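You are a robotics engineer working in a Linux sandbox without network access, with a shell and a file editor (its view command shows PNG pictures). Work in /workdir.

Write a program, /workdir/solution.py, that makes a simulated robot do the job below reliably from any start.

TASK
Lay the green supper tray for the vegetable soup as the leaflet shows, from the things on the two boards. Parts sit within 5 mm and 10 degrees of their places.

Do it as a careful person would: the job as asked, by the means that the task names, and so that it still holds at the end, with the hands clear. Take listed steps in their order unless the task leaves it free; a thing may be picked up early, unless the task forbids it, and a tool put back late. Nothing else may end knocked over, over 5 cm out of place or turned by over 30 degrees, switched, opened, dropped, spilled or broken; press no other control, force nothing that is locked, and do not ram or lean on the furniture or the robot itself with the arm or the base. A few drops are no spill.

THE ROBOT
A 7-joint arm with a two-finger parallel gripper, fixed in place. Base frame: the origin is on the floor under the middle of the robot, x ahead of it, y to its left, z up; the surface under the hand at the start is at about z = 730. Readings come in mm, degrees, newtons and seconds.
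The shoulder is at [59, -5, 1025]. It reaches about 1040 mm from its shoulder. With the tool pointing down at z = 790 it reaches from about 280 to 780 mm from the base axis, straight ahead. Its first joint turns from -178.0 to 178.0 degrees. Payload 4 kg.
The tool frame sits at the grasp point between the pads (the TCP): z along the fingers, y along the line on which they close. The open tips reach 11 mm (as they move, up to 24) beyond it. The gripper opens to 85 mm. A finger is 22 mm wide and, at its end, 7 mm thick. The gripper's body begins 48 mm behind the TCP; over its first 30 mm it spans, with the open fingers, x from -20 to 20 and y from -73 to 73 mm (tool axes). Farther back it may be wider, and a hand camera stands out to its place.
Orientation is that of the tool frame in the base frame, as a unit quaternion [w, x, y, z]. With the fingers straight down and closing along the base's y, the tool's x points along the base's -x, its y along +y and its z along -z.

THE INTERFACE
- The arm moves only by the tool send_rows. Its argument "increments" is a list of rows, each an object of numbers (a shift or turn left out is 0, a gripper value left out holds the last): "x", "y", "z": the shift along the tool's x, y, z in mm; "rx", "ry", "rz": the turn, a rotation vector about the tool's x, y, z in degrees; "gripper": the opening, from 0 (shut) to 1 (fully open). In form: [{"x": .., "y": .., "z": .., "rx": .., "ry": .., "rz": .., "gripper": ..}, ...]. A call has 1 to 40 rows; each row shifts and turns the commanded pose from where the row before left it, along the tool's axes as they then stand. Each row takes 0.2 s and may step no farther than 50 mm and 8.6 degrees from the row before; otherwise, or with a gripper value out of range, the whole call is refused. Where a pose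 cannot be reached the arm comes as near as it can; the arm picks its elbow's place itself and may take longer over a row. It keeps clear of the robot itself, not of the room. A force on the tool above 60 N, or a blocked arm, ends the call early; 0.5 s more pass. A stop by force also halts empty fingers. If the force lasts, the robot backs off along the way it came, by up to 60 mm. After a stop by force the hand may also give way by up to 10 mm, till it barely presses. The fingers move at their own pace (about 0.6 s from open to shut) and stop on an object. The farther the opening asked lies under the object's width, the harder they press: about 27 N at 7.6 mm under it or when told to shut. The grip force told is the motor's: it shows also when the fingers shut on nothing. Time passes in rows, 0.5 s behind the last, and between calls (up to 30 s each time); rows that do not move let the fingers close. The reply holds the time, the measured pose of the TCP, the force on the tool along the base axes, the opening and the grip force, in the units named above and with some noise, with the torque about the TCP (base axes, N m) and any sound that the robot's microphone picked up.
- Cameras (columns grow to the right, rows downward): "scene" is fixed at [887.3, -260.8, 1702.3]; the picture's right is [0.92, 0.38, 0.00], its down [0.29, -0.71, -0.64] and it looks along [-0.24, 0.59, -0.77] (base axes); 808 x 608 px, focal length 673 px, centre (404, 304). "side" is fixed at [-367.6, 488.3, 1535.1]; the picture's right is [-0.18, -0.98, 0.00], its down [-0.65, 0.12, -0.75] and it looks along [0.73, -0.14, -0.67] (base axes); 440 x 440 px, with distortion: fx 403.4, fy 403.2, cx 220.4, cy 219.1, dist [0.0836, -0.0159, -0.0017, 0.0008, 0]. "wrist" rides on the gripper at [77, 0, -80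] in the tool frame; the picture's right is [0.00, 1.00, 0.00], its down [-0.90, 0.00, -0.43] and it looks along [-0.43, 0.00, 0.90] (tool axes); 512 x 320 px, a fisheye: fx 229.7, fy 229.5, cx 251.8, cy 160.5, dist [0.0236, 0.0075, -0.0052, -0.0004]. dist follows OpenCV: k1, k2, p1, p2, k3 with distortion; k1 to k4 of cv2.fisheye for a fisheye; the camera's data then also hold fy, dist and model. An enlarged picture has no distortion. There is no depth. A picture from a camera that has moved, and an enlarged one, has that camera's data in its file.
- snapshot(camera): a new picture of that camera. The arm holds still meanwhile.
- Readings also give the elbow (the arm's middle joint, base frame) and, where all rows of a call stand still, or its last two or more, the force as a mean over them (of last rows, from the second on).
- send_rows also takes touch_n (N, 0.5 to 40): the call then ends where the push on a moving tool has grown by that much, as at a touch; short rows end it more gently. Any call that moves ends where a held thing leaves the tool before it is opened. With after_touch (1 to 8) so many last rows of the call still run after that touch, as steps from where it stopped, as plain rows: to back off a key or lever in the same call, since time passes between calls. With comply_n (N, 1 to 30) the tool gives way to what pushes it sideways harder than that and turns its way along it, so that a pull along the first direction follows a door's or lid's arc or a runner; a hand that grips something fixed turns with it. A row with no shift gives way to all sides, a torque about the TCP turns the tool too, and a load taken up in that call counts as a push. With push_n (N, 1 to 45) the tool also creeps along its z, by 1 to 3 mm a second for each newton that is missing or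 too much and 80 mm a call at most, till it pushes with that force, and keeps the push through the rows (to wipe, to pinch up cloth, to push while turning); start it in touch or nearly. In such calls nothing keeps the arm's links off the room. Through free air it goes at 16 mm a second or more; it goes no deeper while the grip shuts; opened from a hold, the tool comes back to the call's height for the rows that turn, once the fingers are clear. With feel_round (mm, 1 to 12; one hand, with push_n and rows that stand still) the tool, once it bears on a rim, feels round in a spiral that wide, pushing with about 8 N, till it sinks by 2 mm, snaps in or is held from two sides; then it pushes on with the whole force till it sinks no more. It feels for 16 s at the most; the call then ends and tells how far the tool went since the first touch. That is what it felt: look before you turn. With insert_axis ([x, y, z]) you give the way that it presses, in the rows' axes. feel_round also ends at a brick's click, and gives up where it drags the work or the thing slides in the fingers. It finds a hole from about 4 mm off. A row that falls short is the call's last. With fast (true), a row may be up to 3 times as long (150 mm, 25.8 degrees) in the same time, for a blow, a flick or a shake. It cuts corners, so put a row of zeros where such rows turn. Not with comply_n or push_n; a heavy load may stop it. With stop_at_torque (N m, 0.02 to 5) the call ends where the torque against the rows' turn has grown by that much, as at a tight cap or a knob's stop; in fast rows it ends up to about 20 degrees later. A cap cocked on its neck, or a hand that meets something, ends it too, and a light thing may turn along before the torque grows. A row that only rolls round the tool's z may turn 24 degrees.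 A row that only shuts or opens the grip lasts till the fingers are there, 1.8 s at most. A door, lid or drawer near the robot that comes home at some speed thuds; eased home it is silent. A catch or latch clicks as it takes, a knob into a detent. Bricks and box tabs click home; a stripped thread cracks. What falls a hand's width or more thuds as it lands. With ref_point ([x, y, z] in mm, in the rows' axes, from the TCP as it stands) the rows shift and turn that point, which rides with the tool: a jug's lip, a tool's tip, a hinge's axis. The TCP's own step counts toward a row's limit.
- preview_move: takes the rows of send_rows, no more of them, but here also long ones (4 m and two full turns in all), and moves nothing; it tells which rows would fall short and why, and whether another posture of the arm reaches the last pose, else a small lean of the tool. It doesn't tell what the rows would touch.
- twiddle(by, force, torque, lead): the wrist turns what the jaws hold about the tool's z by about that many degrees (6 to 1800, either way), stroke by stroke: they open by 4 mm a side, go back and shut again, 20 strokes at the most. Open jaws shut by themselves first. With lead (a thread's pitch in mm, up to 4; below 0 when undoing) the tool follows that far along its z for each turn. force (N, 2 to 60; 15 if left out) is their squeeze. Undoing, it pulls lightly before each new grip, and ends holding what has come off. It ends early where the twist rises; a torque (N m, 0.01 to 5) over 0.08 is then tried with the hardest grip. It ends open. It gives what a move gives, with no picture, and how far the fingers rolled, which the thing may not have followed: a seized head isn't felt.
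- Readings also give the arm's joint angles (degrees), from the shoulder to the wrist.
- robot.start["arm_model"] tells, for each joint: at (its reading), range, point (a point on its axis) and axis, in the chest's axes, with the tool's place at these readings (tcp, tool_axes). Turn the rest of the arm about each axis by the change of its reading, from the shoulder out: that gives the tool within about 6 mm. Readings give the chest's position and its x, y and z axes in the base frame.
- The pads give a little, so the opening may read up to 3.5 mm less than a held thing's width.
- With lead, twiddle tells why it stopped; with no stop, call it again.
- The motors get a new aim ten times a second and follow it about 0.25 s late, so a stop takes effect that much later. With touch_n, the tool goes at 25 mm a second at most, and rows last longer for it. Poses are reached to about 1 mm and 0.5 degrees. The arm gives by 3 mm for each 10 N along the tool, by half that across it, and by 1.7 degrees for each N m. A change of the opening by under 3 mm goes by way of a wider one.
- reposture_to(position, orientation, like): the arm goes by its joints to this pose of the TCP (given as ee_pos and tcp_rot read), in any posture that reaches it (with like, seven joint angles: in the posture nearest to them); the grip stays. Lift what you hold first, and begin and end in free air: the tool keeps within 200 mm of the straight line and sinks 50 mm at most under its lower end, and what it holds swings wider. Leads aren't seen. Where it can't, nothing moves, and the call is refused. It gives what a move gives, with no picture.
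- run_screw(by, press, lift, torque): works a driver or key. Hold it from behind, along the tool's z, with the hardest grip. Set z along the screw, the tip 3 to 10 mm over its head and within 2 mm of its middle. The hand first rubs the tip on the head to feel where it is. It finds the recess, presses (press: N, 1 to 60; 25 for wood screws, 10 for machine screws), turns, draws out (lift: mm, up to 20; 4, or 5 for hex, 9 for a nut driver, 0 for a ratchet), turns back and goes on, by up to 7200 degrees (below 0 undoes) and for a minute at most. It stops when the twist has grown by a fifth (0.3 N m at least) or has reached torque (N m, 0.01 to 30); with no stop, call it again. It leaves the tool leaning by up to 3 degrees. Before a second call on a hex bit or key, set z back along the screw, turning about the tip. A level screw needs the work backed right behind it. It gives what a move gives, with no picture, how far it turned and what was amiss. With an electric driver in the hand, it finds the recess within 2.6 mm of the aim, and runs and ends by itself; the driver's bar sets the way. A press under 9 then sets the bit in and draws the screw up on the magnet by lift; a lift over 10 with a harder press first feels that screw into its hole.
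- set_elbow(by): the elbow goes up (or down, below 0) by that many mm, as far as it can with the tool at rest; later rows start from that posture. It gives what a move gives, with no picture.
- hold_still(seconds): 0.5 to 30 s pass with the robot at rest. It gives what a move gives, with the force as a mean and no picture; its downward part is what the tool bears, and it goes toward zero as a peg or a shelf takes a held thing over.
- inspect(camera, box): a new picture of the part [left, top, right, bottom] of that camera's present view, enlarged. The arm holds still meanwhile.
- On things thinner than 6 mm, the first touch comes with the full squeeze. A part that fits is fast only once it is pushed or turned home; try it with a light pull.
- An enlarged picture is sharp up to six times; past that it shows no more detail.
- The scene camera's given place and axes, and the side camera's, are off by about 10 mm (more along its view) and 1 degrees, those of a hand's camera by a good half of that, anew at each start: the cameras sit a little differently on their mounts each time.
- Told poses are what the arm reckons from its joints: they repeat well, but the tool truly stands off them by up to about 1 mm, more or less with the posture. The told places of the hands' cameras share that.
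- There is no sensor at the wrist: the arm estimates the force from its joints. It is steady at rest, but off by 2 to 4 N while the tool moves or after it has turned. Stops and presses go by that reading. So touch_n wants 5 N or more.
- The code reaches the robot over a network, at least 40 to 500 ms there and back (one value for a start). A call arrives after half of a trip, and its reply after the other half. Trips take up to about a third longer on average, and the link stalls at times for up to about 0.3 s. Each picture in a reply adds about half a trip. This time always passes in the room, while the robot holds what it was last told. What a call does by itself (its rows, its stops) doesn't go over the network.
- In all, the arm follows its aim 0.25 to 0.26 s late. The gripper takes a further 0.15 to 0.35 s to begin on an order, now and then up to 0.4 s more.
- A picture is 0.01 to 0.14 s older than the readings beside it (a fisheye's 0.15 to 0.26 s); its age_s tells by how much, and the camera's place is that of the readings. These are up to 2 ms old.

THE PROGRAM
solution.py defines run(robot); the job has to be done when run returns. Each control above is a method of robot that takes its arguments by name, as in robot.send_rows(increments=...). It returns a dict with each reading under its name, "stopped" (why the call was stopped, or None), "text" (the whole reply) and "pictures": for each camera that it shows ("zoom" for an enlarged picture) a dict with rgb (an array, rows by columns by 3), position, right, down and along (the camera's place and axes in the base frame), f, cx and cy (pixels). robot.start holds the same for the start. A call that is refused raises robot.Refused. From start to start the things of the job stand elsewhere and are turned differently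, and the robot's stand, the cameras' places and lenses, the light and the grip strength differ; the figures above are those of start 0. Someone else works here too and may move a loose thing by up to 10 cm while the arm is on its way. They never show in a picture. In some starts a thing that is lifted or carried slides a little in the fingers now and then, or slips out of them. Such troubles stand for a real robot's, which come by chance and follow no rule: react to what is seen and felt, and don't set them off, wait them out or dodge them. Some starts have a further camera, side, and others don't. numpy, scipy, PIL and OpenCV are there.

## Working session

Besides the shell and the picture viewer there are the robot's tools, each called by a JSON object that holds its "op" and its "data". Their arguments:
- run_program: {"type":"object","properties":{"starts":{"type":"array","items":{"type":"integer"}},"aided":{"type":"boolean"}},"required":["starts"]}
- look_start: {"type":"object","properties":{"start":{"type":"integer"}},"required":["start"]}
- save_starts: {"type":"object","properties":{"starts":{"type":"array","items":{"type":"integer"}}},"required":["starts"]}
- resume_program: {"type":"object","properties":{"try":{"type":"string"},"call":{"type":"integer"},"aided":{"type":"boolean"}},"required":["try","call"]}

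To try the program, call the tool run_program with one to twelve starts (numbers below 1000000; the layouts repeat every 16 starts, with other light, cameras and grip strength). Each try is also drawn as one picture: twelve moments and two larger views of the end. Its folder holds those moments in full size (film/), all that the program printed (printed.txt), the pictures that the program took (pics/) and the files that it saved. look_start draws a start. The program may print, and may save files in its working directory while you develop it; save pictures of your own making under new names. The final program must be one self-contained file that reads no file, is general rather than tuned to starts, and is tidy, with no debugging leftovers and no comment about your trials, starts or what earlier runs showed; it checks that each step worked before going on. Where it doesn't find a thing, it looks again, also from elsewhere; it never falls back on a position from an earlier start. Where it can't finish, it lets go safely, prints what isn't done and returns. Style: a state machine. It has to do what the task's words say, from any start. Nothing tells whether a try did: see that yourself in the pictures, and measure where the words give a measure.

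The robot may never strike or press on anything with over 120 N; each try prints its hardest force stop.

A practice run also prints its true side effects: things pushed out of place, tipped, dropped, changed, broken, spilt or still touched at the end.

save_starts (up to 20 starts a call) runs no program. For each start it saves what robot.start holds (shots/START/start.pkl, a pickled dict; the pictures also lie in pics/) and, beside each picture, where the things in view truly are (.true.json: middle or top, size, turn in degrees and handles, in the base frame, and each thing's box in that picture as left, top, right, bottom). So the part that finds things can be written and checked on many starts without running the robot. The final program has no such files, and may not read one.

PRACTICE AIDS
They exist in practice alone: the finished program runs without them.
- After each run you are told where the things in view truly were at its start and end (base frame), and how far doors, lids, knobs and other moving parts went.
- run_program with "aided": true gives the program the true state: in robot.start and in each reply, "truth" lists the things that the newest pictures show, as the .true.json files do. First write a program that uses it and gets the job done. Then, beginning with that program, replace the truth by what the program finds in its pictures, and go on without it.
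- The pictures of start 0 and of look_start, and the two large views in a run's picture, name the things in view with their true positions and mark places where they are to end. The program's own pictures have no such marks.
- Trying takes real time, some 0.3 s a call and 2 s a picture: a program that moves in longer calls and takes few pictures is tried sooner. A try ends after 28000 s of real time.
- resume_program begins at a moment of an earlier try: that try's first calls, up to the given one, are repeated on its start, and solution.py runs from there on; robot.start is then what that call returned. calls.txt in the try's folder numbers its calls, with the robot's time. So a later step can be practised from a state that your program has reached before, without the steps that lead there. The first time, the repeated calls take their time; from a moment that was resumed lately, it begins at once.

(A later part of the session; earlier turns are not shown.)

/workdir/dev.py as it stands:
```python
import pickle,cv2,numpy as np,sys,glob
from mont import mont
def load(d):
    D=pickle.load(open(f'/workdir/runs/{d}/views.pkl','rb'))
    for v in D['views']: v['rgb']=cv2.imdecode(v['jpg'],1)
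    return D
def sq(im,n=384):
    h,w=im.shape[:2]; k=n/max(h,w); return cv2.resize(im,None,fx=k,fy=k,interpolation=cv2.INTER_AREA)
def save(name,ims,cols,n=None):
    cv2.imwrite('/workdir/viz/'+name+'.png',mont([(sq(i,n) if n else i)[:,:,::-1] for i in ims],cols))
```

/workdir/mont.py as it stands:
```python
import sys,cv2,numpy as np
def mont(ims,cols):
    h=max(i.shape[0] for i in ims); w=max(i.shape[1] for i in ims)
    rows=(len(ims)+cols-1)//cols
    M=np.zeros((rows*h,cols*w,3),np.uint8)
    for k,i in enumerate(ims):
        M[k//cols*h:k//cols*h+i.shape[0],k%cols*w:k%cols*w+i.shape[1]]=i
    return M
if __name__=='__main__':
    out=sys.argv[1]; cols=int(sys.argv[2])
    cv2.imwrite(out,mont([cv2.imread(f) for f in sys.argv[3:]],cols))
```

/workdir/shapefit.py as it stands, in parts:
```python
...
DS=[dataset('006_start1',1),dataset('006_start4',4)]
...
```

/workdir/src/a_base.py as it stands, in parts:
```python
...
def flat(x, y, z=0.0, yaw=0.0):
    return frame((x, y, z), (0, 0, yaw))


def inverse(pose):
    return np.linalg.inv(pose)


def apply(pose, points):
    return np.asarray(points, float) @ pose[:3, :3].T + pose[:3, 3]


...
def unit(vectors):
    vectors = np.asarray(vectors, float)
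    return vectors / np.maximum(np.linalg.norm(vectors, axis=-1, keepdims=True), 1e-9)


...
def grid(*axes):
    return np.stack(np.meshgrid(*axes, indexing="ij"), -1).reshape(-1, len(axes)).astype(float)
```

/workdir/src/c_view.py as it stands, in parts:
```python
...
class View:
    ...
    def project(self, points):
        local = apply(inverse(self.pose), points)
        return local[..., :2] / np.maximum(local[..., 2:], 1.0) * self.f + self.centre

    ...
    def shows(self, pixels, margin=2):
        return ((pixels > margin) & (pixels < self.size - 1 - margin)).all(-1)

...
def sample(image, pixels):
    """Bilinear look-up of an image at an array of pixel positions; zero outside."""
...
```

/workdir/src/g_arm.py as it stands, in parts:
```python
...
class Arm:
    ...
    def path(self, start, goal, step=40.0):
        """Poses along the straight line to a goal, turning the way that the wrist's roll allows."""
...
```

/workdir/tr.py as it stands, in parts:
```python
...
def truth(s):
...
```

View /workdir/viz/leaf.png

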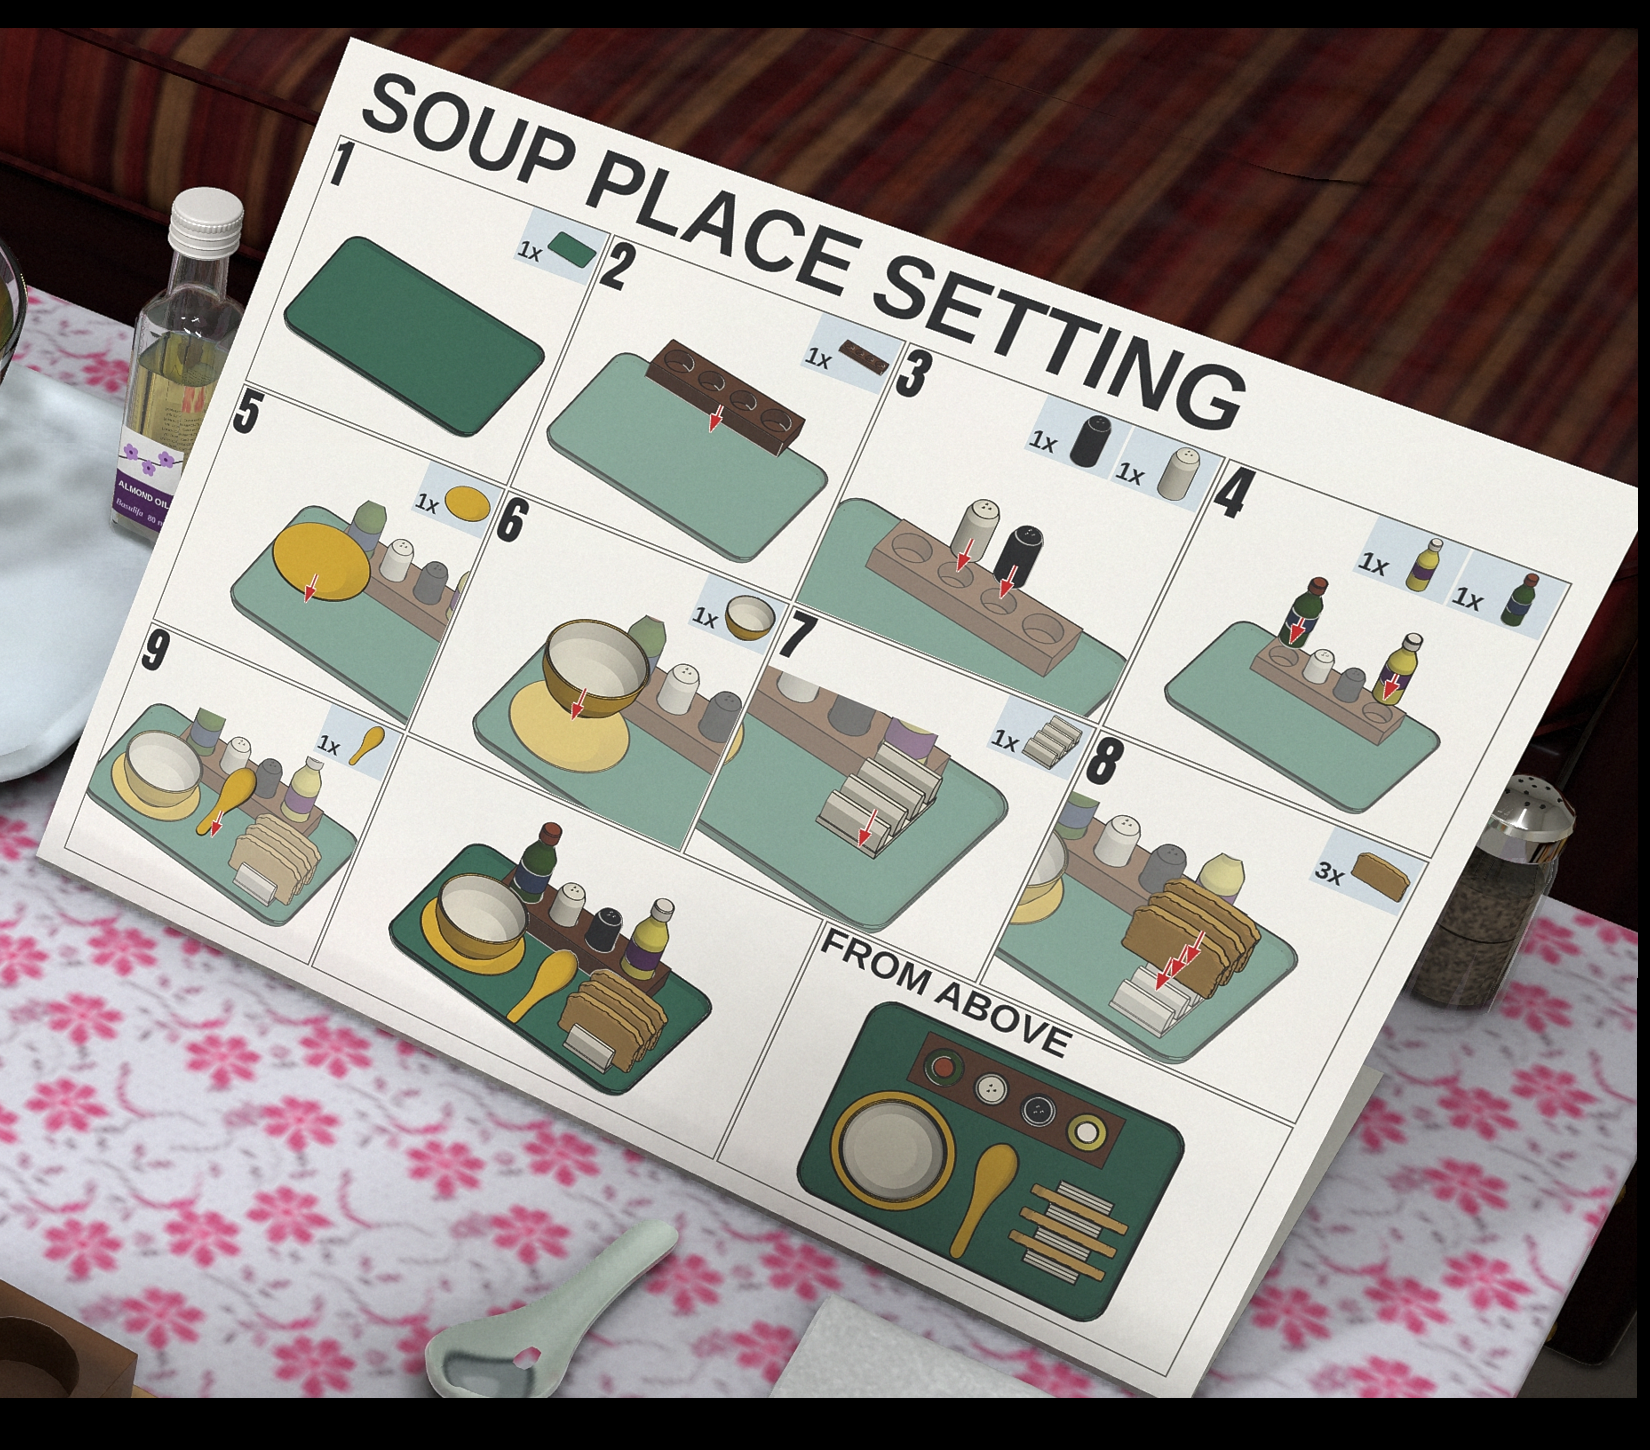

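View /workdir/runs/008_start0/film.png

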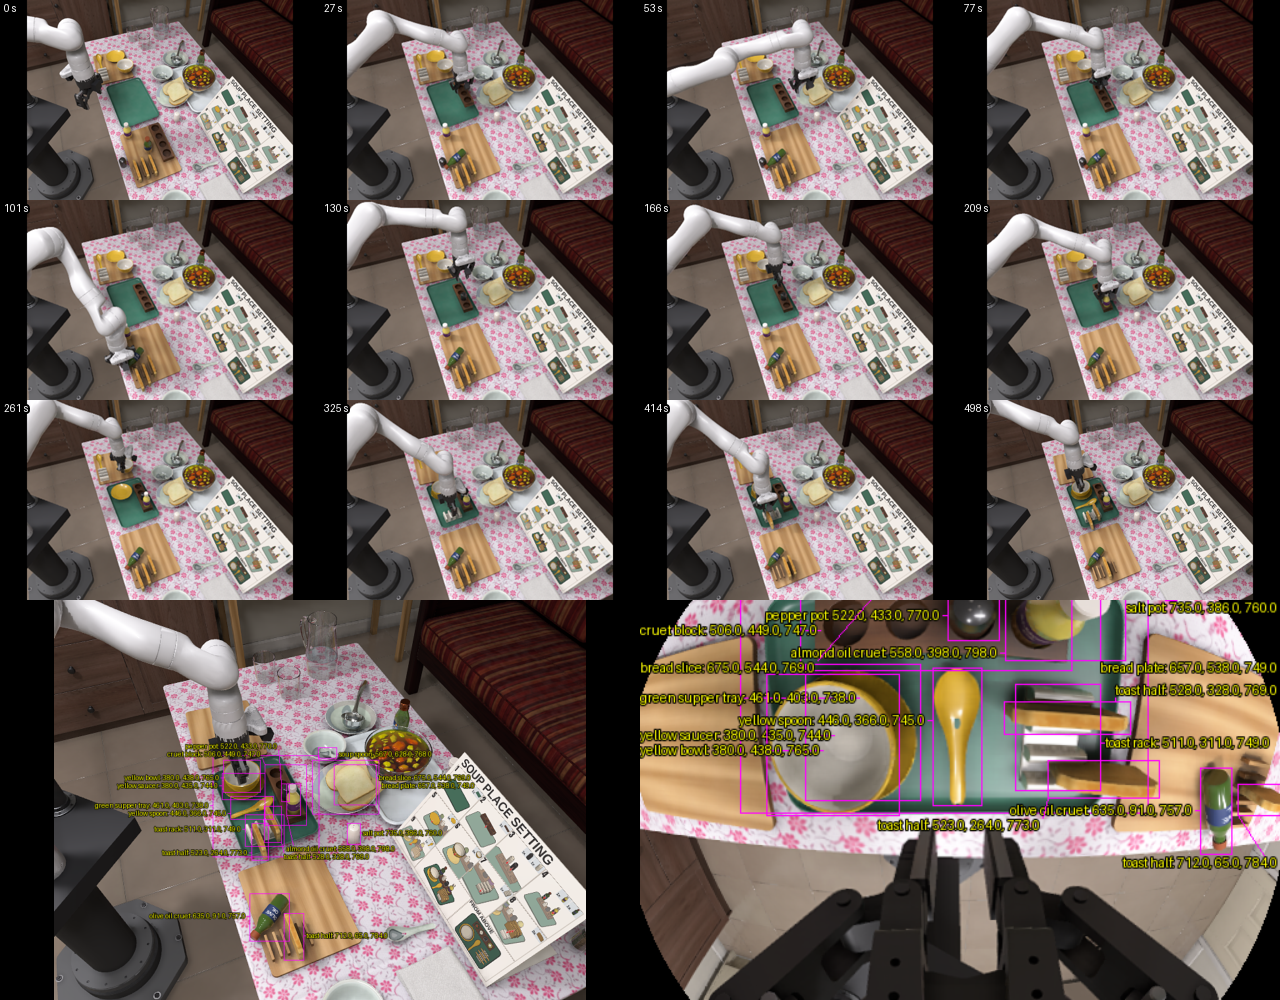

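```bash
cd /workdir && grep -n -A200 '^toast rack' runs/008_start0/log.txt | cut -c1-200 | sed -n 14,75p; python3 tr.py | cut -c1-420
```

```text
192-  f 1 318.6 err [-0.2  0.  -0.4] [ 0.2  0.2 -0. ] F [0.5, -1.8, -2.2] gap 52.2 27.0 j7 20.8   
193-  f 3 320.3 err [-0.   0.2  3.5] [ 0.1  0.  -0. ] F [1.5, 1.9, -1.6] gap 52.2 27.0 j7 20.9 {'touch_n': 6} stopped in row 3: the force on the tool changed by as much a 
194-   short 0.5
195-  f 2 323.9 err [0.1 0.1 0. ] [-0.2  0.1 -0. ] F [0.3, 0.5, 0.3] gap 60.7 0.1 j7 20.8   
196-  f 3 325.4 err [-0.  -0.1 -0.1] [-0.1  0.  -0.1] F [-0.3, 0.7, 0.0] gap 60.7 0.1 j7 20.1   
197-  f 3 326.9 err [-0.6 -0.   0.5] [-0.   0.2 -0.1] F [0.1, 1.8, 1.0] gap 60.7 0.0 j7 18.3   
198-   RESULT toast rack [ 98.  -30.3  19. ] 0.0 0
199-toast half1 strain 0 0
200-  f 2 330.6 err [-0.2  0.1 -0.3] [-0.1 -0.   0. ] F [0.1, 2.8, 1.5] gap 20.7 0.1 j7 18.3   
201-  f 2 331.9 err [-0.2  0.6 -0.2] [-0.1 -0.   0. ] F [-0.2, 1.4, -1.3] gap 20.7 0.0 j7 17.4   
202-  f 14 335.6 err [-0.2 -0.8 -1.1] [-0.2 -0.2  0. ] F [-0.2, 2.1, -2.2] gap 20.7 0.0 j7 -40.7   
203-  f 4 337.4 err [-0.1  0.4  0.2] [-0.1  0.   0. ] F [-0.7, 2.4, 0.7] gap 20.7 0.0 j7 -36.9   
204-  f 1 338.5 err [-0.6 -0.6 -0.1] [-0.1  0.   0. ] F [0.0, 3.3, 1.1] gap 20.7 0.1 j7 -36.5   
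205-  f 1 339.8 err [0.5 0.  0.1] [-0.1  0.   0. ] F [0.1, 1.7, -0.3] gap 20.7 0.0 j7 -36.6   
206-  f 2 341.1 err [ 0.6 -0.2 -0.5] [-0.1  0.   0. ] F [-1.5, 0.7, 1.2] gap 20.7 0.0 j7 -36.4 {'touch_n': 8}  
207-  f 2 342.9 err [ 0.5 -0.2  0. ] [-0.1  0.   0. ] F [-1.6, 0.6, 1.2] gap 11.5 26.8 j7 -36.4   
208-  f 3 346.2 err [-0.1  0.3  0.2] [-0.2  0.1  0. ] F [-0.3, 0.8, 0.1] gap 0.0 21.9 j7 -37.4   
209-  f 3 347.3 err [   0.2    0.6 -108.8] [-0.1  0.   0. ] F [-0.8, 0.4, 0.2] gap 0.0 22.0 j7 -37.6  stopped in row 1: the held thing left the tool; the commande 
210-  f 9 350.0 err [-0.5 -0.7  1.3] [-0.1  0.4 -0. ] F [1.7, -1.1, 1.3] gap 0.0 21.6 j7 -62.9   
211-  f 3 351.5 err [-0.  -0.3  0.6] [-0.2  0.2 -0.1] F [1.0, -0.2, -0.1] gap 0.0 21.9 j7 -60.0   
212-  f 1 354.4 err [-0.1 -0.2  0.5] [-0.   0.3 -0.1] F [-2.6, -0.2, 0.0] gap 0.0 22.0 j7 -59.0   
213-  f 9 357.2 err [-0.2 -0.6  0.3] [-0.  -0.4 -0.1] F [0.8, -0.1, 0.3] gap 0.0 21.9 j7 -57.5 {'touch_n': 6}  
214-   short -2.7
215-  f 2 360.8 err [-0.2 -0.5  0.2] [ 0.1 -0.2 -0.1] F [1.8, -0.8, 0.8] gap 14.8 0.0 j7 -57.5   
216-  f 2 362.1 err [-0.9  0.2  0.2] [ 0.2 -0.2 -0. ] F [0.8, 0.0, 1.0] gap 14.8 0.1 j7 -58.5   
217-  f 3 363.6 err [-0.2 -0.2  0.1] [-0.  0. -0.] F [1.1, 0.8, 1.1] gap 14.8 0.1 j7 -62.1   
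218-   RESULT toast half1 [ 441.5 -121.5   38. ] 0.0 0
219-   RESULT toast half1 [412.7 -76.   54. ] -2.0 0
220-   RESULT toast half1 [405.8 -49.5  38. ] -2.0 0
221-toast half0 strain 0 0
222-  f 2 367.4 err [-0.4  0.   0.3] [-0.  0. -0.] F [1.3, 0.3, 0.8] gap 20.7 0.0 j7 -62.1   
223-  f 1 369.3 err [-0.8  0.1 -1. ] [ 0.1 -0.1 -0. ] F [1.3, 1.4, 1.0] gap 20.7 0.0 j7 -62.1   
224-  f 8 372.6 err [-0.3  0.5  0.9] [-0.   0.  -0.1] F [1.2, -0.6, 0.2] gap 20.7 0.0 j7 -36.7   
225-  f 4 375.0 err [-0.1 -0.2  0.6] [-0.   0.  -0.1] F [0.5, 0.9, 1.7] gap 20.7 0.0 j7 -32.9   
226-  f 1 376.1 err [ 0.7 -0.5  0.1] [-0.   0.  -0.1] F [0.9, 0.1, 0.2] gap 20.7 0.0 j7 -32.5   
227-  f 1 377.3 err [-0.1  0.2 -0.1] [-0.1  0.  -0.1] F [1.2, 0.6, 0.3] gap 20.7 0.1 j7 -32.5   
228-  f 2 378.6 err [-0.4 -0.1 -0.1] [-0.1 -0.1 -0.1] F [1.2, -0.1, 1.9] gap 20.7 0.1 j7 -32.4 {'touch_n': 8}  
229-  f 2 380.5 err [-0.3 -0.2  0.3] [ 0.   0.  -0.1] F [0.3, 0.0, 1.5] gap 11.1 26.7 j7 -32.3   
230-  f 3 383.9 err [0.  0.1 0.1] [-0.   0.  -0.1] F [0.9, 1.8, -0.6] gap 11.1 26.9 j7 -33.5   
231-  f 3 385.5 err [-0.6 -0.1  0. ] [-0.1  0.  -0.1] F [-1.1, -2.0, -1.1] gap 11.1 26.4 j7 -35.9   
232-  f 8 388.0 err [ 0.4  0.5 -1.2] [-0.3  0.2  0.4] F [1.2, -1.5, -0.2] gap 11.1 26.9 j7 -62.0   
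233-  f 3 389.6 err [ 1.   0.6 -1.1] [ 0.   0.1 -0.1] F [0.5, -0.3, -0.5] gap 11.1 27.0 j7 -58.3   
234-  f 1 392.6 err [0.7 0.9 0.4] [-0.   0.3 -0.2] F [0.7, 0.2, 0.6] gap 11.1 26.5 j7 -57.9   
235-  f 1 393.8 err [ 0.5 -0.   0.2] [ 0.1 -0.1  0.1] F [-0.1, 0.0, 0.0] gap 11.1 26.9 j7 -57.8   
236-  f 9 396.4 err [ 0.2  0.3 10.2] [ 0.1 -0.1  0.2] F [-0.2, 0.0, 1.0] gap 11.1 26.5 j7 -57.0 {'touch_n': 6} stopped in row 9: the force on the tool changed by as much a 
237-   short 7.2
238-  f 3 413.9 err [-2.   3.  -5.8] [-0.4 -0.2  1.1] F [-4.5, -1.2, 2.6] gap 11.1 26.6 j7 -58.7 {'push_n': 8, 'feel_round': 4}  the tool went since the first touch: [-1.7, 2.3, -3.1]
239-time: 413.9
240-ee_pos: [492.3, 297.1, 813.1]
241-tcp_rot: [0.002, 0.926, -0.377, -0.004]
242-contact_force: [-4.5, -1.2, 2.6]
243-mean force: [-0.42, -0.93, 8.08]
244-moment: [0.35, -0.26, -0.26]
245-finger_gap: 11.1
246-grasp_force: 26.6
247-joint angles: [50.4, 45.6, 27.6, 88.3, -25.0, 52.9, -58.7]
248-elbow: [258.1, 229.0, 1317.1]
249-joints allow a turn about the tool's z of: [140.0, -300.0]
250-the tool went since the first touch: [-1.7, 2.3, -3.1]
251-chest position: [-0.1, -0.0, 1024.6]
252-chest axes: [[1.0, 0.0, 0.0002], [0.0, 1.0, 0.0001], [-0.0002, -0.0001, 1.0]]
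253-stops so far: 1, the hardest at 60 N
0 tray [461.0, 402.0, 738.0] -43.0 toastyaw -45.0 robot in tray fr [ -42. -610.] True
     block [303, 52] z9 0|olive [319, -21] z9 75|salt p [205, 182] z-0 -71|pepper [342, -149] z-0 117|almond [213, -86] z9 -126|saucer [-397, 16] z9 -3|bowl [-254, 43] z9 2|rack [-255, -98] z8 87|t1 [407, -67] z9 0|spoon [-387, -93] z1 -3 T23|board0 [328, -18] z-0 0
1 tray [469.0, -71.0, 738.0] -91.0 toastyaw -88.0 robot in tray fr [ -87. -466.] True
     block [311, 88] z9 0|olive [189, 217] z0 -140|salt p [353, 190] z-0 -28|pepper [235, -84] z8 148|almond [314, 14] z9 147|saucer [-473, 124] z9 92|bowl [-313, 181] z0 -89|rack [-288, 2] z8 -65|t1 [413, -31] z9 0|spoon [-432, -48] z1 1 T23|board0 [-377, 23] z-0 1
2 tray [547.0, -86.0, 738.0] -84.0 toastyaw -90.0 robot in tray fr [ -86. -547.] True
     block [344, 110] z8 -72 T5|olive [304, -69] z9 125|salt p [216, 193] z-0 159|pepper [227, 135] z-0 82|almond [520, -74] z0 -141|saucer [-468, 53] z9 87|bowl [-296, 83] z9 -142|rack [-260, -65] z8 -79|t1 [412, -54] z9 0|spoon [-404, -79] z1 14 T23|board0 [334, -5] z-0 0
3 tray [453.0, 407.0, 738.0] -43.0 toastyaw -45.0 robot in tray fr [ -33. -608.] True
     block [313, 54] z9 0|olive [266, -113] z9 -112|salt p [337, -154] z-0 -134|pepper [247, -22] z8 -30|almond [190, 240] z0 -167|saucer [-409, 40] z9 -114|bowl [-240, 160] z0 -1|rack [-260, -105] z8 23|t1 [416, -65] z9 0|spoon [-379, -78] z1 -1 T23|board0 [337, -16] z-0 0
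4 tray [447.0, 320.0, 738.0] -45.0 toastyaw -45.0 robot in tray fr [ -90. -542.] True
     block [305, 70] z9 0|olive [325, 230] z0 129|salt p [193, -25] z8 -65|pepper [365, -132] z-0 -47|almond [286, -91] z9 -62|saucer [-422, 97] z9 22|bowl [-251, 46] z9 1|rack [-249, -62] z8 91|t1 [408, -49] z9 0|spoon [-380, -67] z1 1 T23|board0 [-325, 4] z-0 1
5 tray [363.0, 311.0, 738.0] -43.0 toastyaw -46.0 robot in tray fr [ -28. -477.] True
     block [302, 68] z9 0|olive [196, 243] z0 3|salt p [269, 235] z-0 -165|pepper [332, 202] z-0 -150|almond [201, -6] z9 168|saucer [-419, 103] z9 166|bowl [-262, 107] z9 -20|rack [-271, -43] z8 91|t1 [405, -50] z9 0|spoon [-402, -47] z1 1 T23|board0 [-347, 24] z-0 1
6 tray [482.0, 279.0, 738.0] -43.0 toastyaw -45.0 robot in tray fr [-144. -538.] True
     block [297, 75] z9 0|olive [204, 236] z0 50|salt p [259, -44] z8 60|pepper [303, -120] z-0 30|almond [511, -6] z0 91|saucer [-463, 73] z9 13|bowl [-284, 175] z0 -120|rack [-284, -88] z8 -179|t1 [400, -44] z9 0|spoon [-402, -68] z1 -7 T23|board0 [322, 5] z-0 0|bread  [41, 257] z10 0 T10
7 tray [512.0, 234.0, 738.0] -45.0 toastyaw -45.0 robot in tray fr [-197. -528.] True
     block [339, 139] z7 -167 T8|olive [265, 2] z9 137|salt p [275, -121] z0 127|pepper [198, 223] z-0 -77|almond [240, -54] z9 -88|saucer [-514, 64] z6 169 T10|bowl [-279, 78] z9 11|rack [-259, -27] z8 101|t1 [401, -35] z9 0|spoon [-387, -54] z1 11 T23|board0 [-346, 25] z-0 11
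8 tray [420.0, 305.0, 738.0] -45.0 toastyaw -45.0 robot in tray fr [ -81. -513.] True
     block [291, 149] z0 18|olive [288, -119] z9 43|salt p [250, 41] z8 128|pepper [413, -151] z-0 26|almond [313, -24] z9 -45|saucer [-416, 40] z9 -162|bowl [-264, 13] z9 3|rack [-223, -119] z8 33|t1 [416, -70] z9 0|spoon [-389, -103] z1 3 T23|bread  [53, 233] z10 0 T10
9 tray [465.0, 286.0, 738.0] -50.0 toastyaw -38.0 robot in tray fr [-190. -512.] True
     block [322, 32] z9 0|olive [246, 167] z0 -63|salt p [251, -100] z8 5|pepper [462, 35] z8 -74|almond [323, -135] z9 38|saucer [-449, 152] z8 -3 T16|bowl [-260, 130] z9 -145|rack [-262, -65] z8 158|t1 [425, -87] z9 0|spoon [-404, -32] z1 -3 T23|board0 [347, -38] z-0 0
10 tray [484.0, -46.0, 738.0] -89.0 toastyaw -90.0 robot in tray fr [ -46. -484.] True
     block [297, 144] z7 -49 T4|olive [214, 3] z9 0|salt p [509, -58] z-0 85|pepper [251, -131] z0 -118|almond [422, 84] z9 138|saucer [-414, 136] z6 167 T12|bowl [-246, -12] z9 -106|rack [-426, 16] z8 -83|t1 [402, -41] z9 0|spoon [-390, -52] z1 4 T23|board0 [324, 8] z-0 0
11 tray [438.0, 386.0, 738.0] -45.0 toastyaw -45.0 robot in tray fr [ -37. -583.] True
     block [251, 71] z9 102|olive [502, -100] z0 -67|salt p [223, -66] z8 0|pepper [446, 95] z8 -61|almond [337, 76] z9 -179|saucer [-463, 73] z9 -165|bowl [-276, 106] z9 48|rack [-222, -71] z8 23|t1 [412, -40] z9 0|spoon [-380, -75] z1 6 T23
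12 tray [474.0, 269.0, 738.0] -48.0 toastyaw -45.0 robot in tray fr [-145. -525.] True
     block [315, 155] z7 -100 T4|olive [193, 202] z0 -112|salt p [395, -121] z-0 39|pepper [224, -4] z8 162|almond [512, -109] z0 -136|saucer [-478, 42] z9 -31|bowl [-279, 192] z0 104|rack [-252, -19] z8 -15|t1 [403, -33] z9 0|spoon [-393, -71] z1 7 T23|board0 [325, 17] z-0 0
13 tray [518.0, -101.0, 738.0] -90.0 toastyaw -90.0 robot in tray fr [-101. -518.] True
     block [294, 94] z9 0|olive [224, 28] z9 140|salt p [502, -2] z0 -106|pepper [200, -61] z8 -118|almond [309, -63] z9 81|saucer [-474, 98] z7 -82 T14|bowl [-271, 160] z5 14 T13|rack [-327, 29] z8 88|t1 [397, -25] z9 0|spoon [-388, -35] z1 -2 T23|bread  [34, 277] z10 0 T10
14 tray [513.0, 172.0, 738.0] -44.0 toastyaw -45.0 robot in tray fr [-241. -484.] True
     block [366, 79] z9 160|olive [312, -26] z9 160|salt p [226, -95] z8 154|pepper [479, -121] z-0 100|almond [289, -118] z0 -60|saucer [-413, 112] z8 -135 T16|bowl [-250, 35] z9 -2|rack [-239, -71] z8 -87|t1 [407, -41] z9 0|spoon [-385, -71] z1 -2 T23|bread  [43, 261] z10 0 T10
15 tray [373.0, 350.0, 738.0] -45.0 toastyaw -45.0 robot in tray fr [ -16. -511.] True
     block [328, 51] z9 0|olive [259, -33] z9 -115|salt p [247, 161] z-0 158|pepper [298, -122] z8 -151|almond [537, -63] z0 167|saucer [-406, 58] z9 -3|bowl [-247, 93] z9 -72|rack [-265, -56] z8 87|t1 [431, -68] z9 0|spoon [-396, -51] z1 -3 T23|board0 [-336, 16] z-0 -3
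{'green supper tray': {(320.0, 215.0, 16.0)}, 'cruet block': {(200.0, 54.0, 26.0)}, 'olive oil cruet': {(36.0, 36.0, 116.0)}, 'salt pot': {(31.0, 31.0, 61.0)}, 'pepper pot': {(31.0, 31.0, 61.0)}, 'almond oil cruet': {(36.0, 36.0, 116.0)}, 'yellow saucer': {(122.0, 122.0, 20.0)}, 'yellow bowl': {(104.0, 104.0, 54.0)}, 'toast rack': {(54.0, 90.0, 31.0)}, 'toast half0': {(96.0, 11.0, 58.0)}, 'toast half1': {(96.0, 11.0,
```

```bash
cd /workdir && cat exp/collect.py; cat > /tmp/v.py <<'E'
import sys; sys.path.insert(0,'/workdir')
from dev import *
D=load('006_start4')
S=[v for v in D['views'] if v['tag']=='survey']
print([(v['cam'],v['rgb'].shape,round(v['f']),np.round(v['position']).tolist()) for v in S])
save('a',[v['rgb'] for v in S],4,420)
print(D['start'].keys()); print(D['start']['arm_model']); print({k:{a:b for a,b in p.items() if a!='rgb'} for k,p in D['start']['pictures'].items()})
E
python3 /tmp/v.py; python3 -c "import numpy,scipy,cv2,sys;print(numpy.__version__,scipy.__version__,cv2.__version__,sys.version)"; pip list 2>/dev/null | head -40
```

```text
def run(robot):
    a=Arm0(robot); T=things(robot.start); tr=T['green supper tray']; yaw=tr['yaw']
    F=flat(*tr['centre'][:2],730,yaw)
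    a.go(raised(a.T,1040-a.T[2,3]))
    sg=np.sign(a.r['joint angles'][6])
    for c,dist,az,off,psi in [((0,0),380,-90,10,130*sg),((0,0),330,0,25,60*sg),((350,40),380,-90,8,0),((350,40),380,180,25,0),((0,0),330,180,25,-60*sg),((-370,60),380,0,25,-100*sg),((-370,60),380,-90,8,0)]:
        c=apply(F,(*c,0)); a.go(a.viewpose(c,dist,az+yaw,off,psi,zmin=960)); a.zoom('wrist',c,270,'survey')
        for cam in ('scene','side'):
            if cam in robot.start['pictures'] and off==8: 
                for x in (-370,0,350): a.zoom(cam,apply(F,(x,40,0)),230,'survey')
    for k in ['yellow saucer','yellow bowl','yellow spoon','toast rack','green supper tray','cruet block','salt pot','pepper pot','almond oil cruet','olive oil cruet','toast half0','toast half2']:
        t=T[k]; c=np.array(t['centre']); rad=max(t['size'])*.6
        for az,off in ((0,3),(-90,50),(-30,45),(-150,45)):
            dist=max(210 if off<20 else 290,rad*2)
            a.go(a.viewpose(c,dist,az+yaw,off,zmin=885),quiet=True); a.zoom('wrist',c,rad,k)
        for cam in ('scene','side'):
            if cam in robot.start['pictures']: a.zoom(cam,c,rad,k)
    a.save()
[('wrist', (512, 512, 3), 288, [400.0, 274.0, 1104.0]), ('wrist', (512, 512, 3), 242, [545.0, 221.0, 1029.0]), ('wrist', (512, 512, 3), 288, [684.0, 63.0, 1106.0]), ('scene', (608, 808, 3), 1957, [845.0, -579.0, 1466.0]), ('scene', (608, 808, 3), 1624, [845.0, -579.0, 1466.0]), ('scene', (608, 808, 3), 1344, [845.0, -579.0, 1466.0]), ('side', (440, 440, 3), 2101, [501.0, -1302.0, 1850.0]), ('side', (440, 440, 3), 1900, [501.0, -1302.0, 1850.0]), ('side', (440, 440, 3), 1713, [501.0, -1302.0, 1850.0]), ('wrist', (512, 512, 3), 293, [608.0, 215.0, 1074.0]), ('wrist', (512, 512, 3), 245, [348.0, 418.0, 1030.0]), ('wrist', (512, 512, 3), 291, [341.0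, 511.0, 1075.0]), ('wrist', (512, 512, 3), 288, [190.0, 586.0, 1106.0]), ('scene', (608, 808, 3), 1957, [845.0, -579.0, 1466.0]), ('scene', (608, 808, 3), 1624, [845.0, -579.0, 1466.0]), ('scene', (608, 808, 3), 1344, [845.0, -579.0, 1466.0]), ('side', (440, 440, 3), 2101, [501.0, -1302.0, 1850.0]), ('side', (440, 440, 3), 1900, [501.0, -1302.0, 1850.0]), ('side', (440, 440, 3), 1713, [501.0, -1302.0, 1850.0])]
dict_keys(['stopped', 'text', 'time', 'ee_pos', 'tcp_rot', 'contact_force', 'moment', 'finger_gap', 'grasp_force', 'joint angles', 'elbow', 'chest position', 'chest axes', 'truth', 'pictures', 'arm_model'])
{'at': [89.89, 16.62, -0.93, 90.97, 0.26, 72.43, 89.17], 'range': [[-175.0, 175.0], [-126.0, 126.0], [-175.0, 175.0], [2.0, 145.0], [-175.0, 175.0], [-117.0, 117.0], [-175.0, 175.0]], 'point': [[60.0, 0.0, -128.4], [65.4, 0.0, 0.0], [71.9, 60.2, 201.6], [65.6, 120.3, 403.2], [56.2, 318.8, 340.2], [54.5, 419.8, 308.2], [54.3, 419.7, 140.8]], 'axis': [[0.0, 0.0, 1.0], [-1.0, 0.0019, 0.0], [-0.0006, -0.2861, -0.9582], [-0.9999, -0.0136, 0.0046], [0.0144, -0.9531, 0.3022], [-0.9999, -0.015, 0.0003], [0.0003, 0.0003, 1.0]], 'slides': [False, False, False, False, False, False, False], 'tcp': [54.3, 419.7, -1.3], 'tool_axes': [[-1.0, -0.0005, 0.0003], [-0.0005, 1.0, -0.0003], [-0.0003, -0.0003, -1.0]]}
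{'scene': {'position': array([ 845.4, -579.2, 1465.5]), 'right': array([0.9778, 0.2096, 0.    ]), 'down': array([ 0.1181, -0.5511, -0.826 ]), 'along': array([-0.1731,  0.8077, -0.5637]), 'f': 691.9, 'cx': 404.0, 'cy': 304.0, 'age_s': 0.052}, 'wrist': {'position': array([ -23.3,  419.7, 1103.4]), 'right': array([-0.0018,  1.    , -0.001 ]), 'down': array([0.9029, 0.002 , 0.4299]), 'along': array([ 4.299e-01, -2.000e-04, -9.029e-01]), 'f': 229.7, 'cx': 251.8, 'cy': 160.5, 'fy': 229.5, 'dist': array([ 0.0236,  0.0075, -0.0052, -0.0004]), 'model': 'fisheye', 'age_s': 0.183}, 'side': {'position': array([  501. , -1301.7,  1849.8]), 'right': array([ 0.9982, -0.0592,  0.    ]), 'down': array([-0.0312, -0.5256, -0.8502]), 'along': array([ 0.0504,  0.8487, -0.5265]), 'f': 582.1, 'cx': 220.4, 'cy': 219.1, 'fy': 581.8, 'dist': array([ 0.0836, -0.0159, -0.0017,  0.0008,  0.    ]), 'model': 'radial', 'age_s': 0.09}}
2.3.5 1.16.1 4.12.0 3.13.15 (main, Aug  5 2026, 12:25:43) [GCC 15.3.0]
```

View /workdir/viz/a.png

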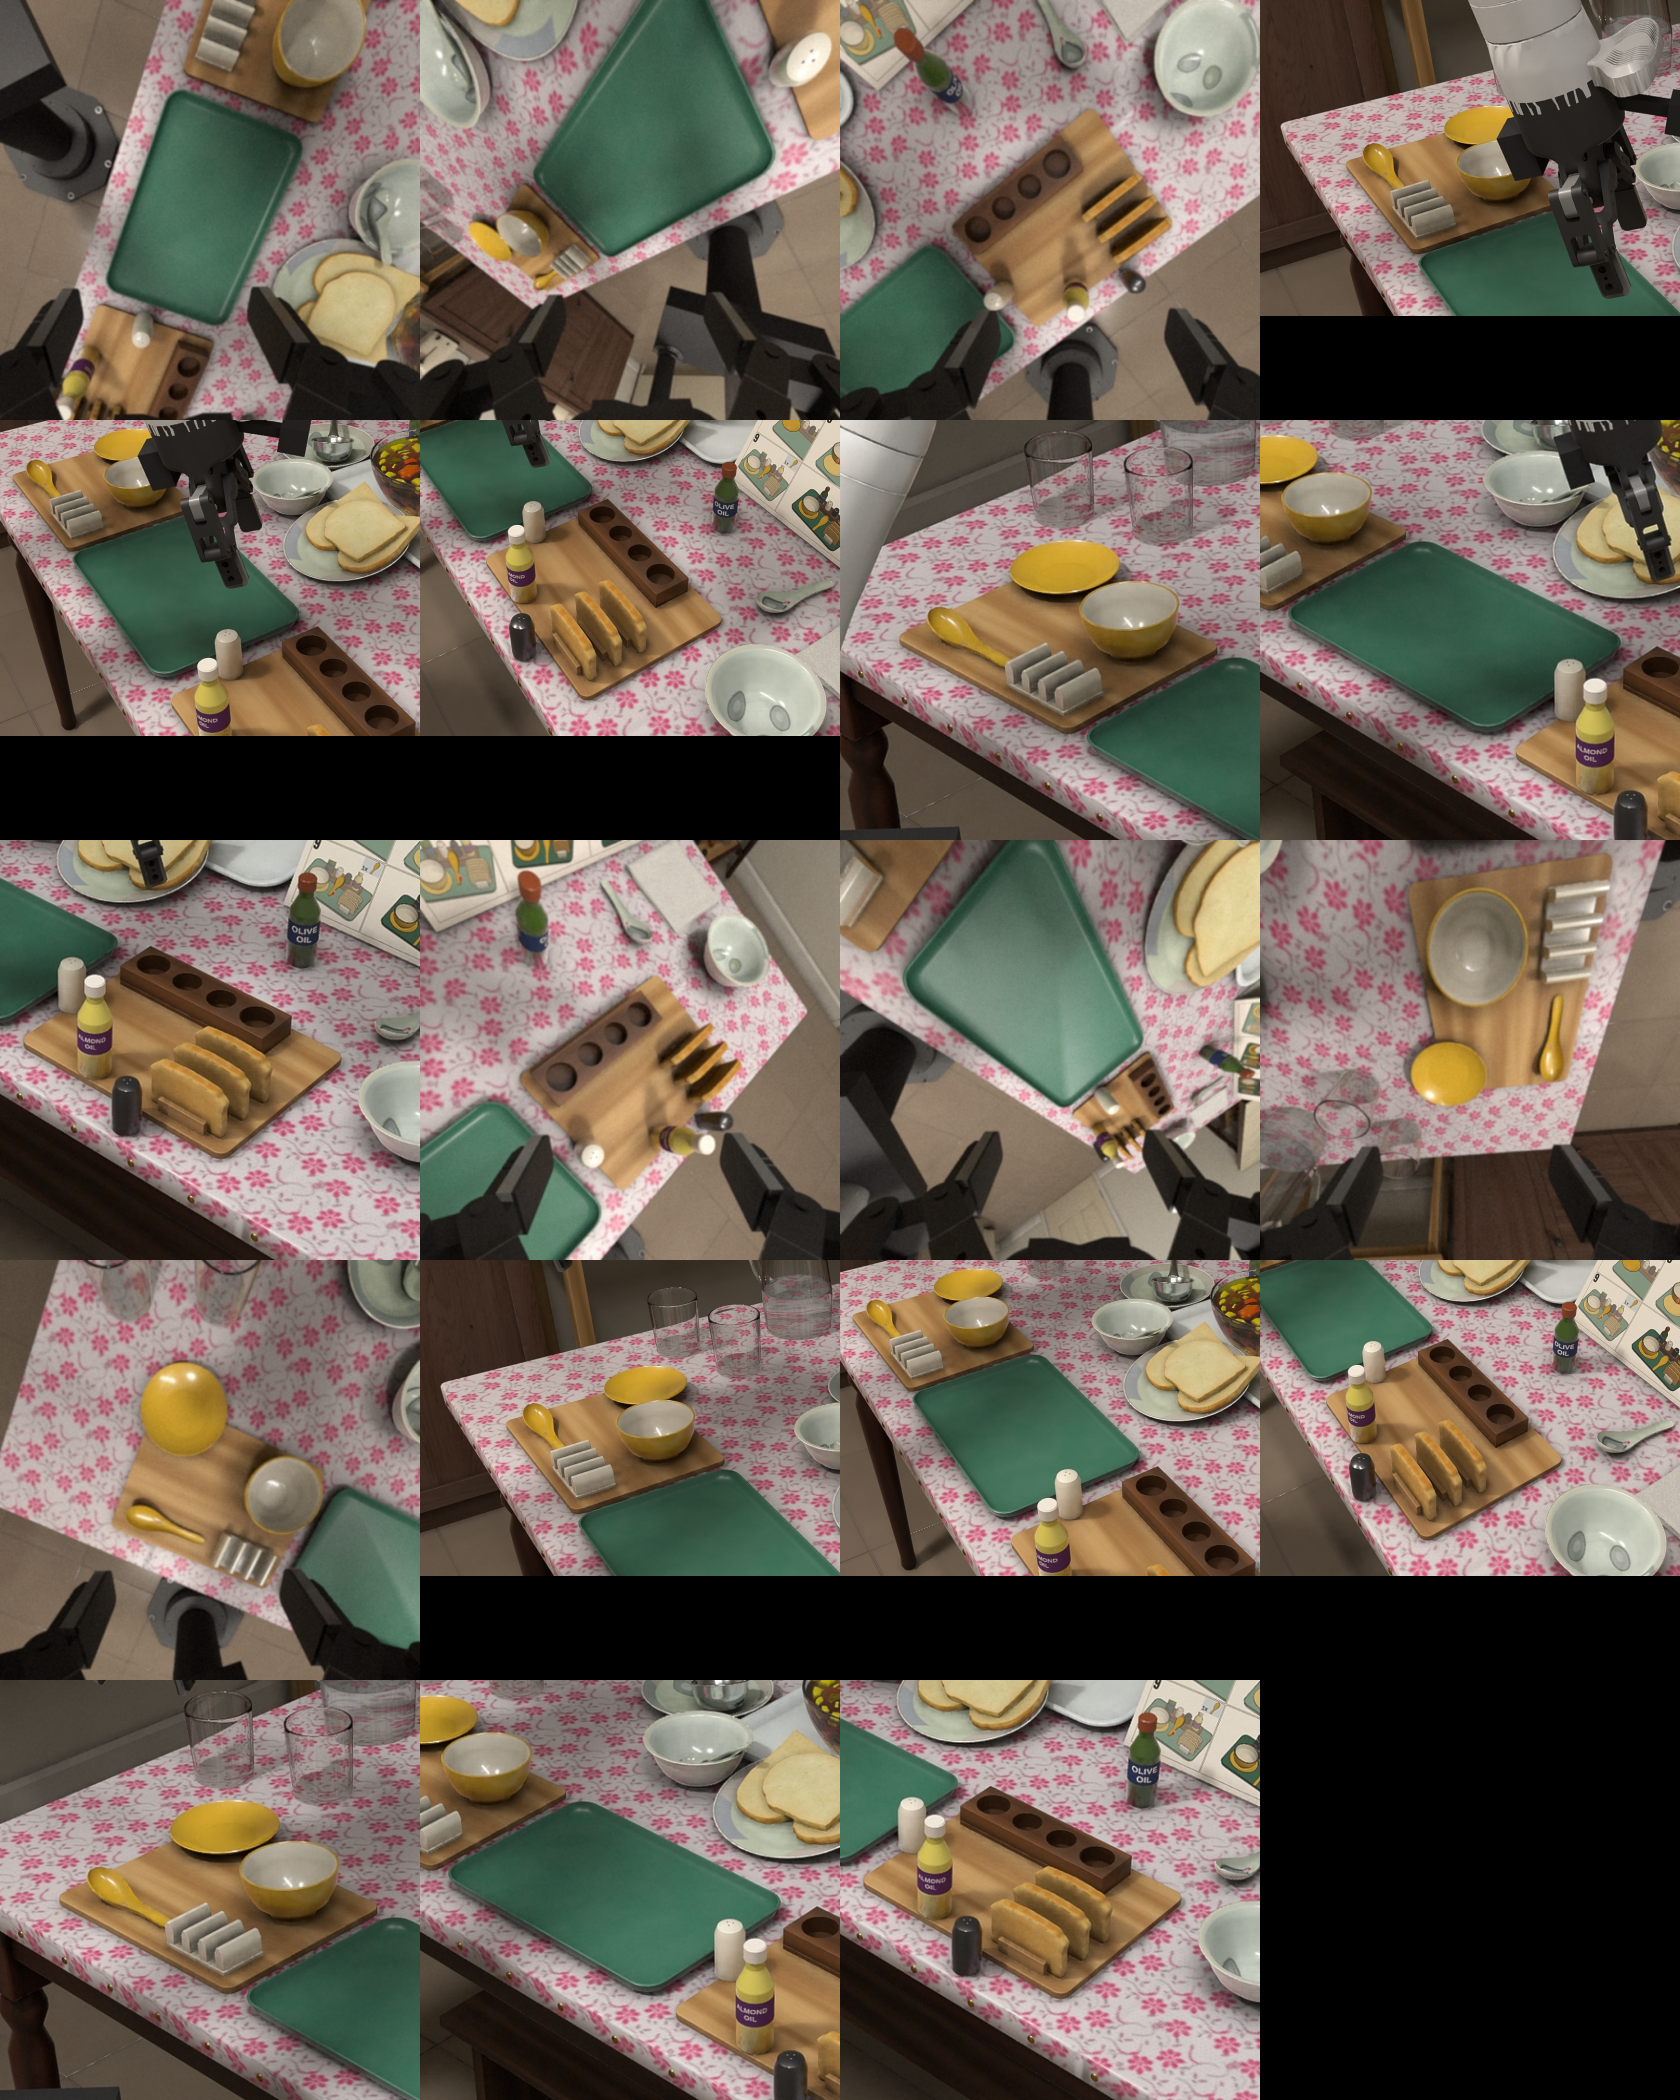

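```bash
cd /workdir && cat > /tmp/v.py <<'E'
import sys; sys.path.insert(0,'/workdir')
from shapefit import *
ims=[]
for V,T,z in DS:
    tr=T['green supper tray']; F=flat(*tr['centre'][:2],730,tr['yaw'])
    xs=np.arange(-900,900,1.); ys=np.arange(600,-250,-1.)
    P=apply(F,grid(xs,ys,[0])).reshape(len(xs),len(ys),3).transpose(1,0,2)
    out=np.zeros(P.shape,np.uint8); best=np.zeros(P.shape[:2])
    for v in V:
        if v.tag!='survey': continue
        px=v.project(P); q=unit(v.eye-P)[...,2]*v.shows(px)
        if v.camera.name=='wrist': q*=px[...,1]<330
        m=q>best; out[m]=sample(v.rgb,px)[m]; best[m]=q[m]
    for x in range(0,1800,100): cv2.line(out,(x,0),(x,850),(0,0,255) if x!=900 else (255,0,0),1)
    for y in range(0,850,100): cv2.line(out,(0,y),(1800,y),(0,0,255) if y!=600 else (255,0,0),1)
    ims.append(out)
save('a',ims,1)
import json
for s in (0,1,4,9,14):
    T=TR.truth(s); tr=T['green supper tray']; F=flat(*tr['centre'][:2],730,tr['yaw']); seen=set()
    for f in glob.glob(f'shots/{s}/pics/*.true.json'):
        for t in json.load(open(f))['things']:
            if t['name'] not in seen and 'yellow' not in t['name'] and 'toast' not in t['name'] and 'cruet' not in t['name'] and 'pot' not in t['name']:
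                seen.add(t['name']); print(s,t['name'],np.round(apply(inverse(F),t.get('centre',t.get('top',[0,0,0])))),t.get('size'))
E
python3 /tmp/v.py
```

```text
0 green supper tray [0. 0. 8.] [320.0, 215.0, 16.0]
0 beech board [327. -30.  12.] [280.0, 215.0, 25.0]
1 green supper tray [0. 0. 8.] [320.0, 215.0, 16.0]
1 beech board [-378.    3.    4.] [280.0, 215.0, 9.0]
1 soup bowl [-145.  273.   28.] [131.0, 131.0, 55.0]
1 soup spoon [-118.  274.   38.] [125.0, 32.0, 38.0]
4 green supper tray [-0. -0.  8.] [320.0, 215.0, 16.0]
4 beech board [-325.    4.    4.] [280.0, 215.0, 9.0]
9 green supper tray [0. 0. 8.] [320.0, 215.0, 16.0]
9 beech board [348.  35.  12.] [280.0, 215.0, 25.0]
9 soup bowl [604.  10.  28.] [131.0, 131.0, 55.0]
14 green supper tray [ 0. -0.  8.] [320.0, 215.0, 16.0]
14 soup spoon [-80. 262.  38.] [125.0, 32.0, 38.0]
14 bread slice [ 56. 277.  39.] None
14 bread plate [ 48. 260.  19.] [194.0, 194.0, 18.0]
```

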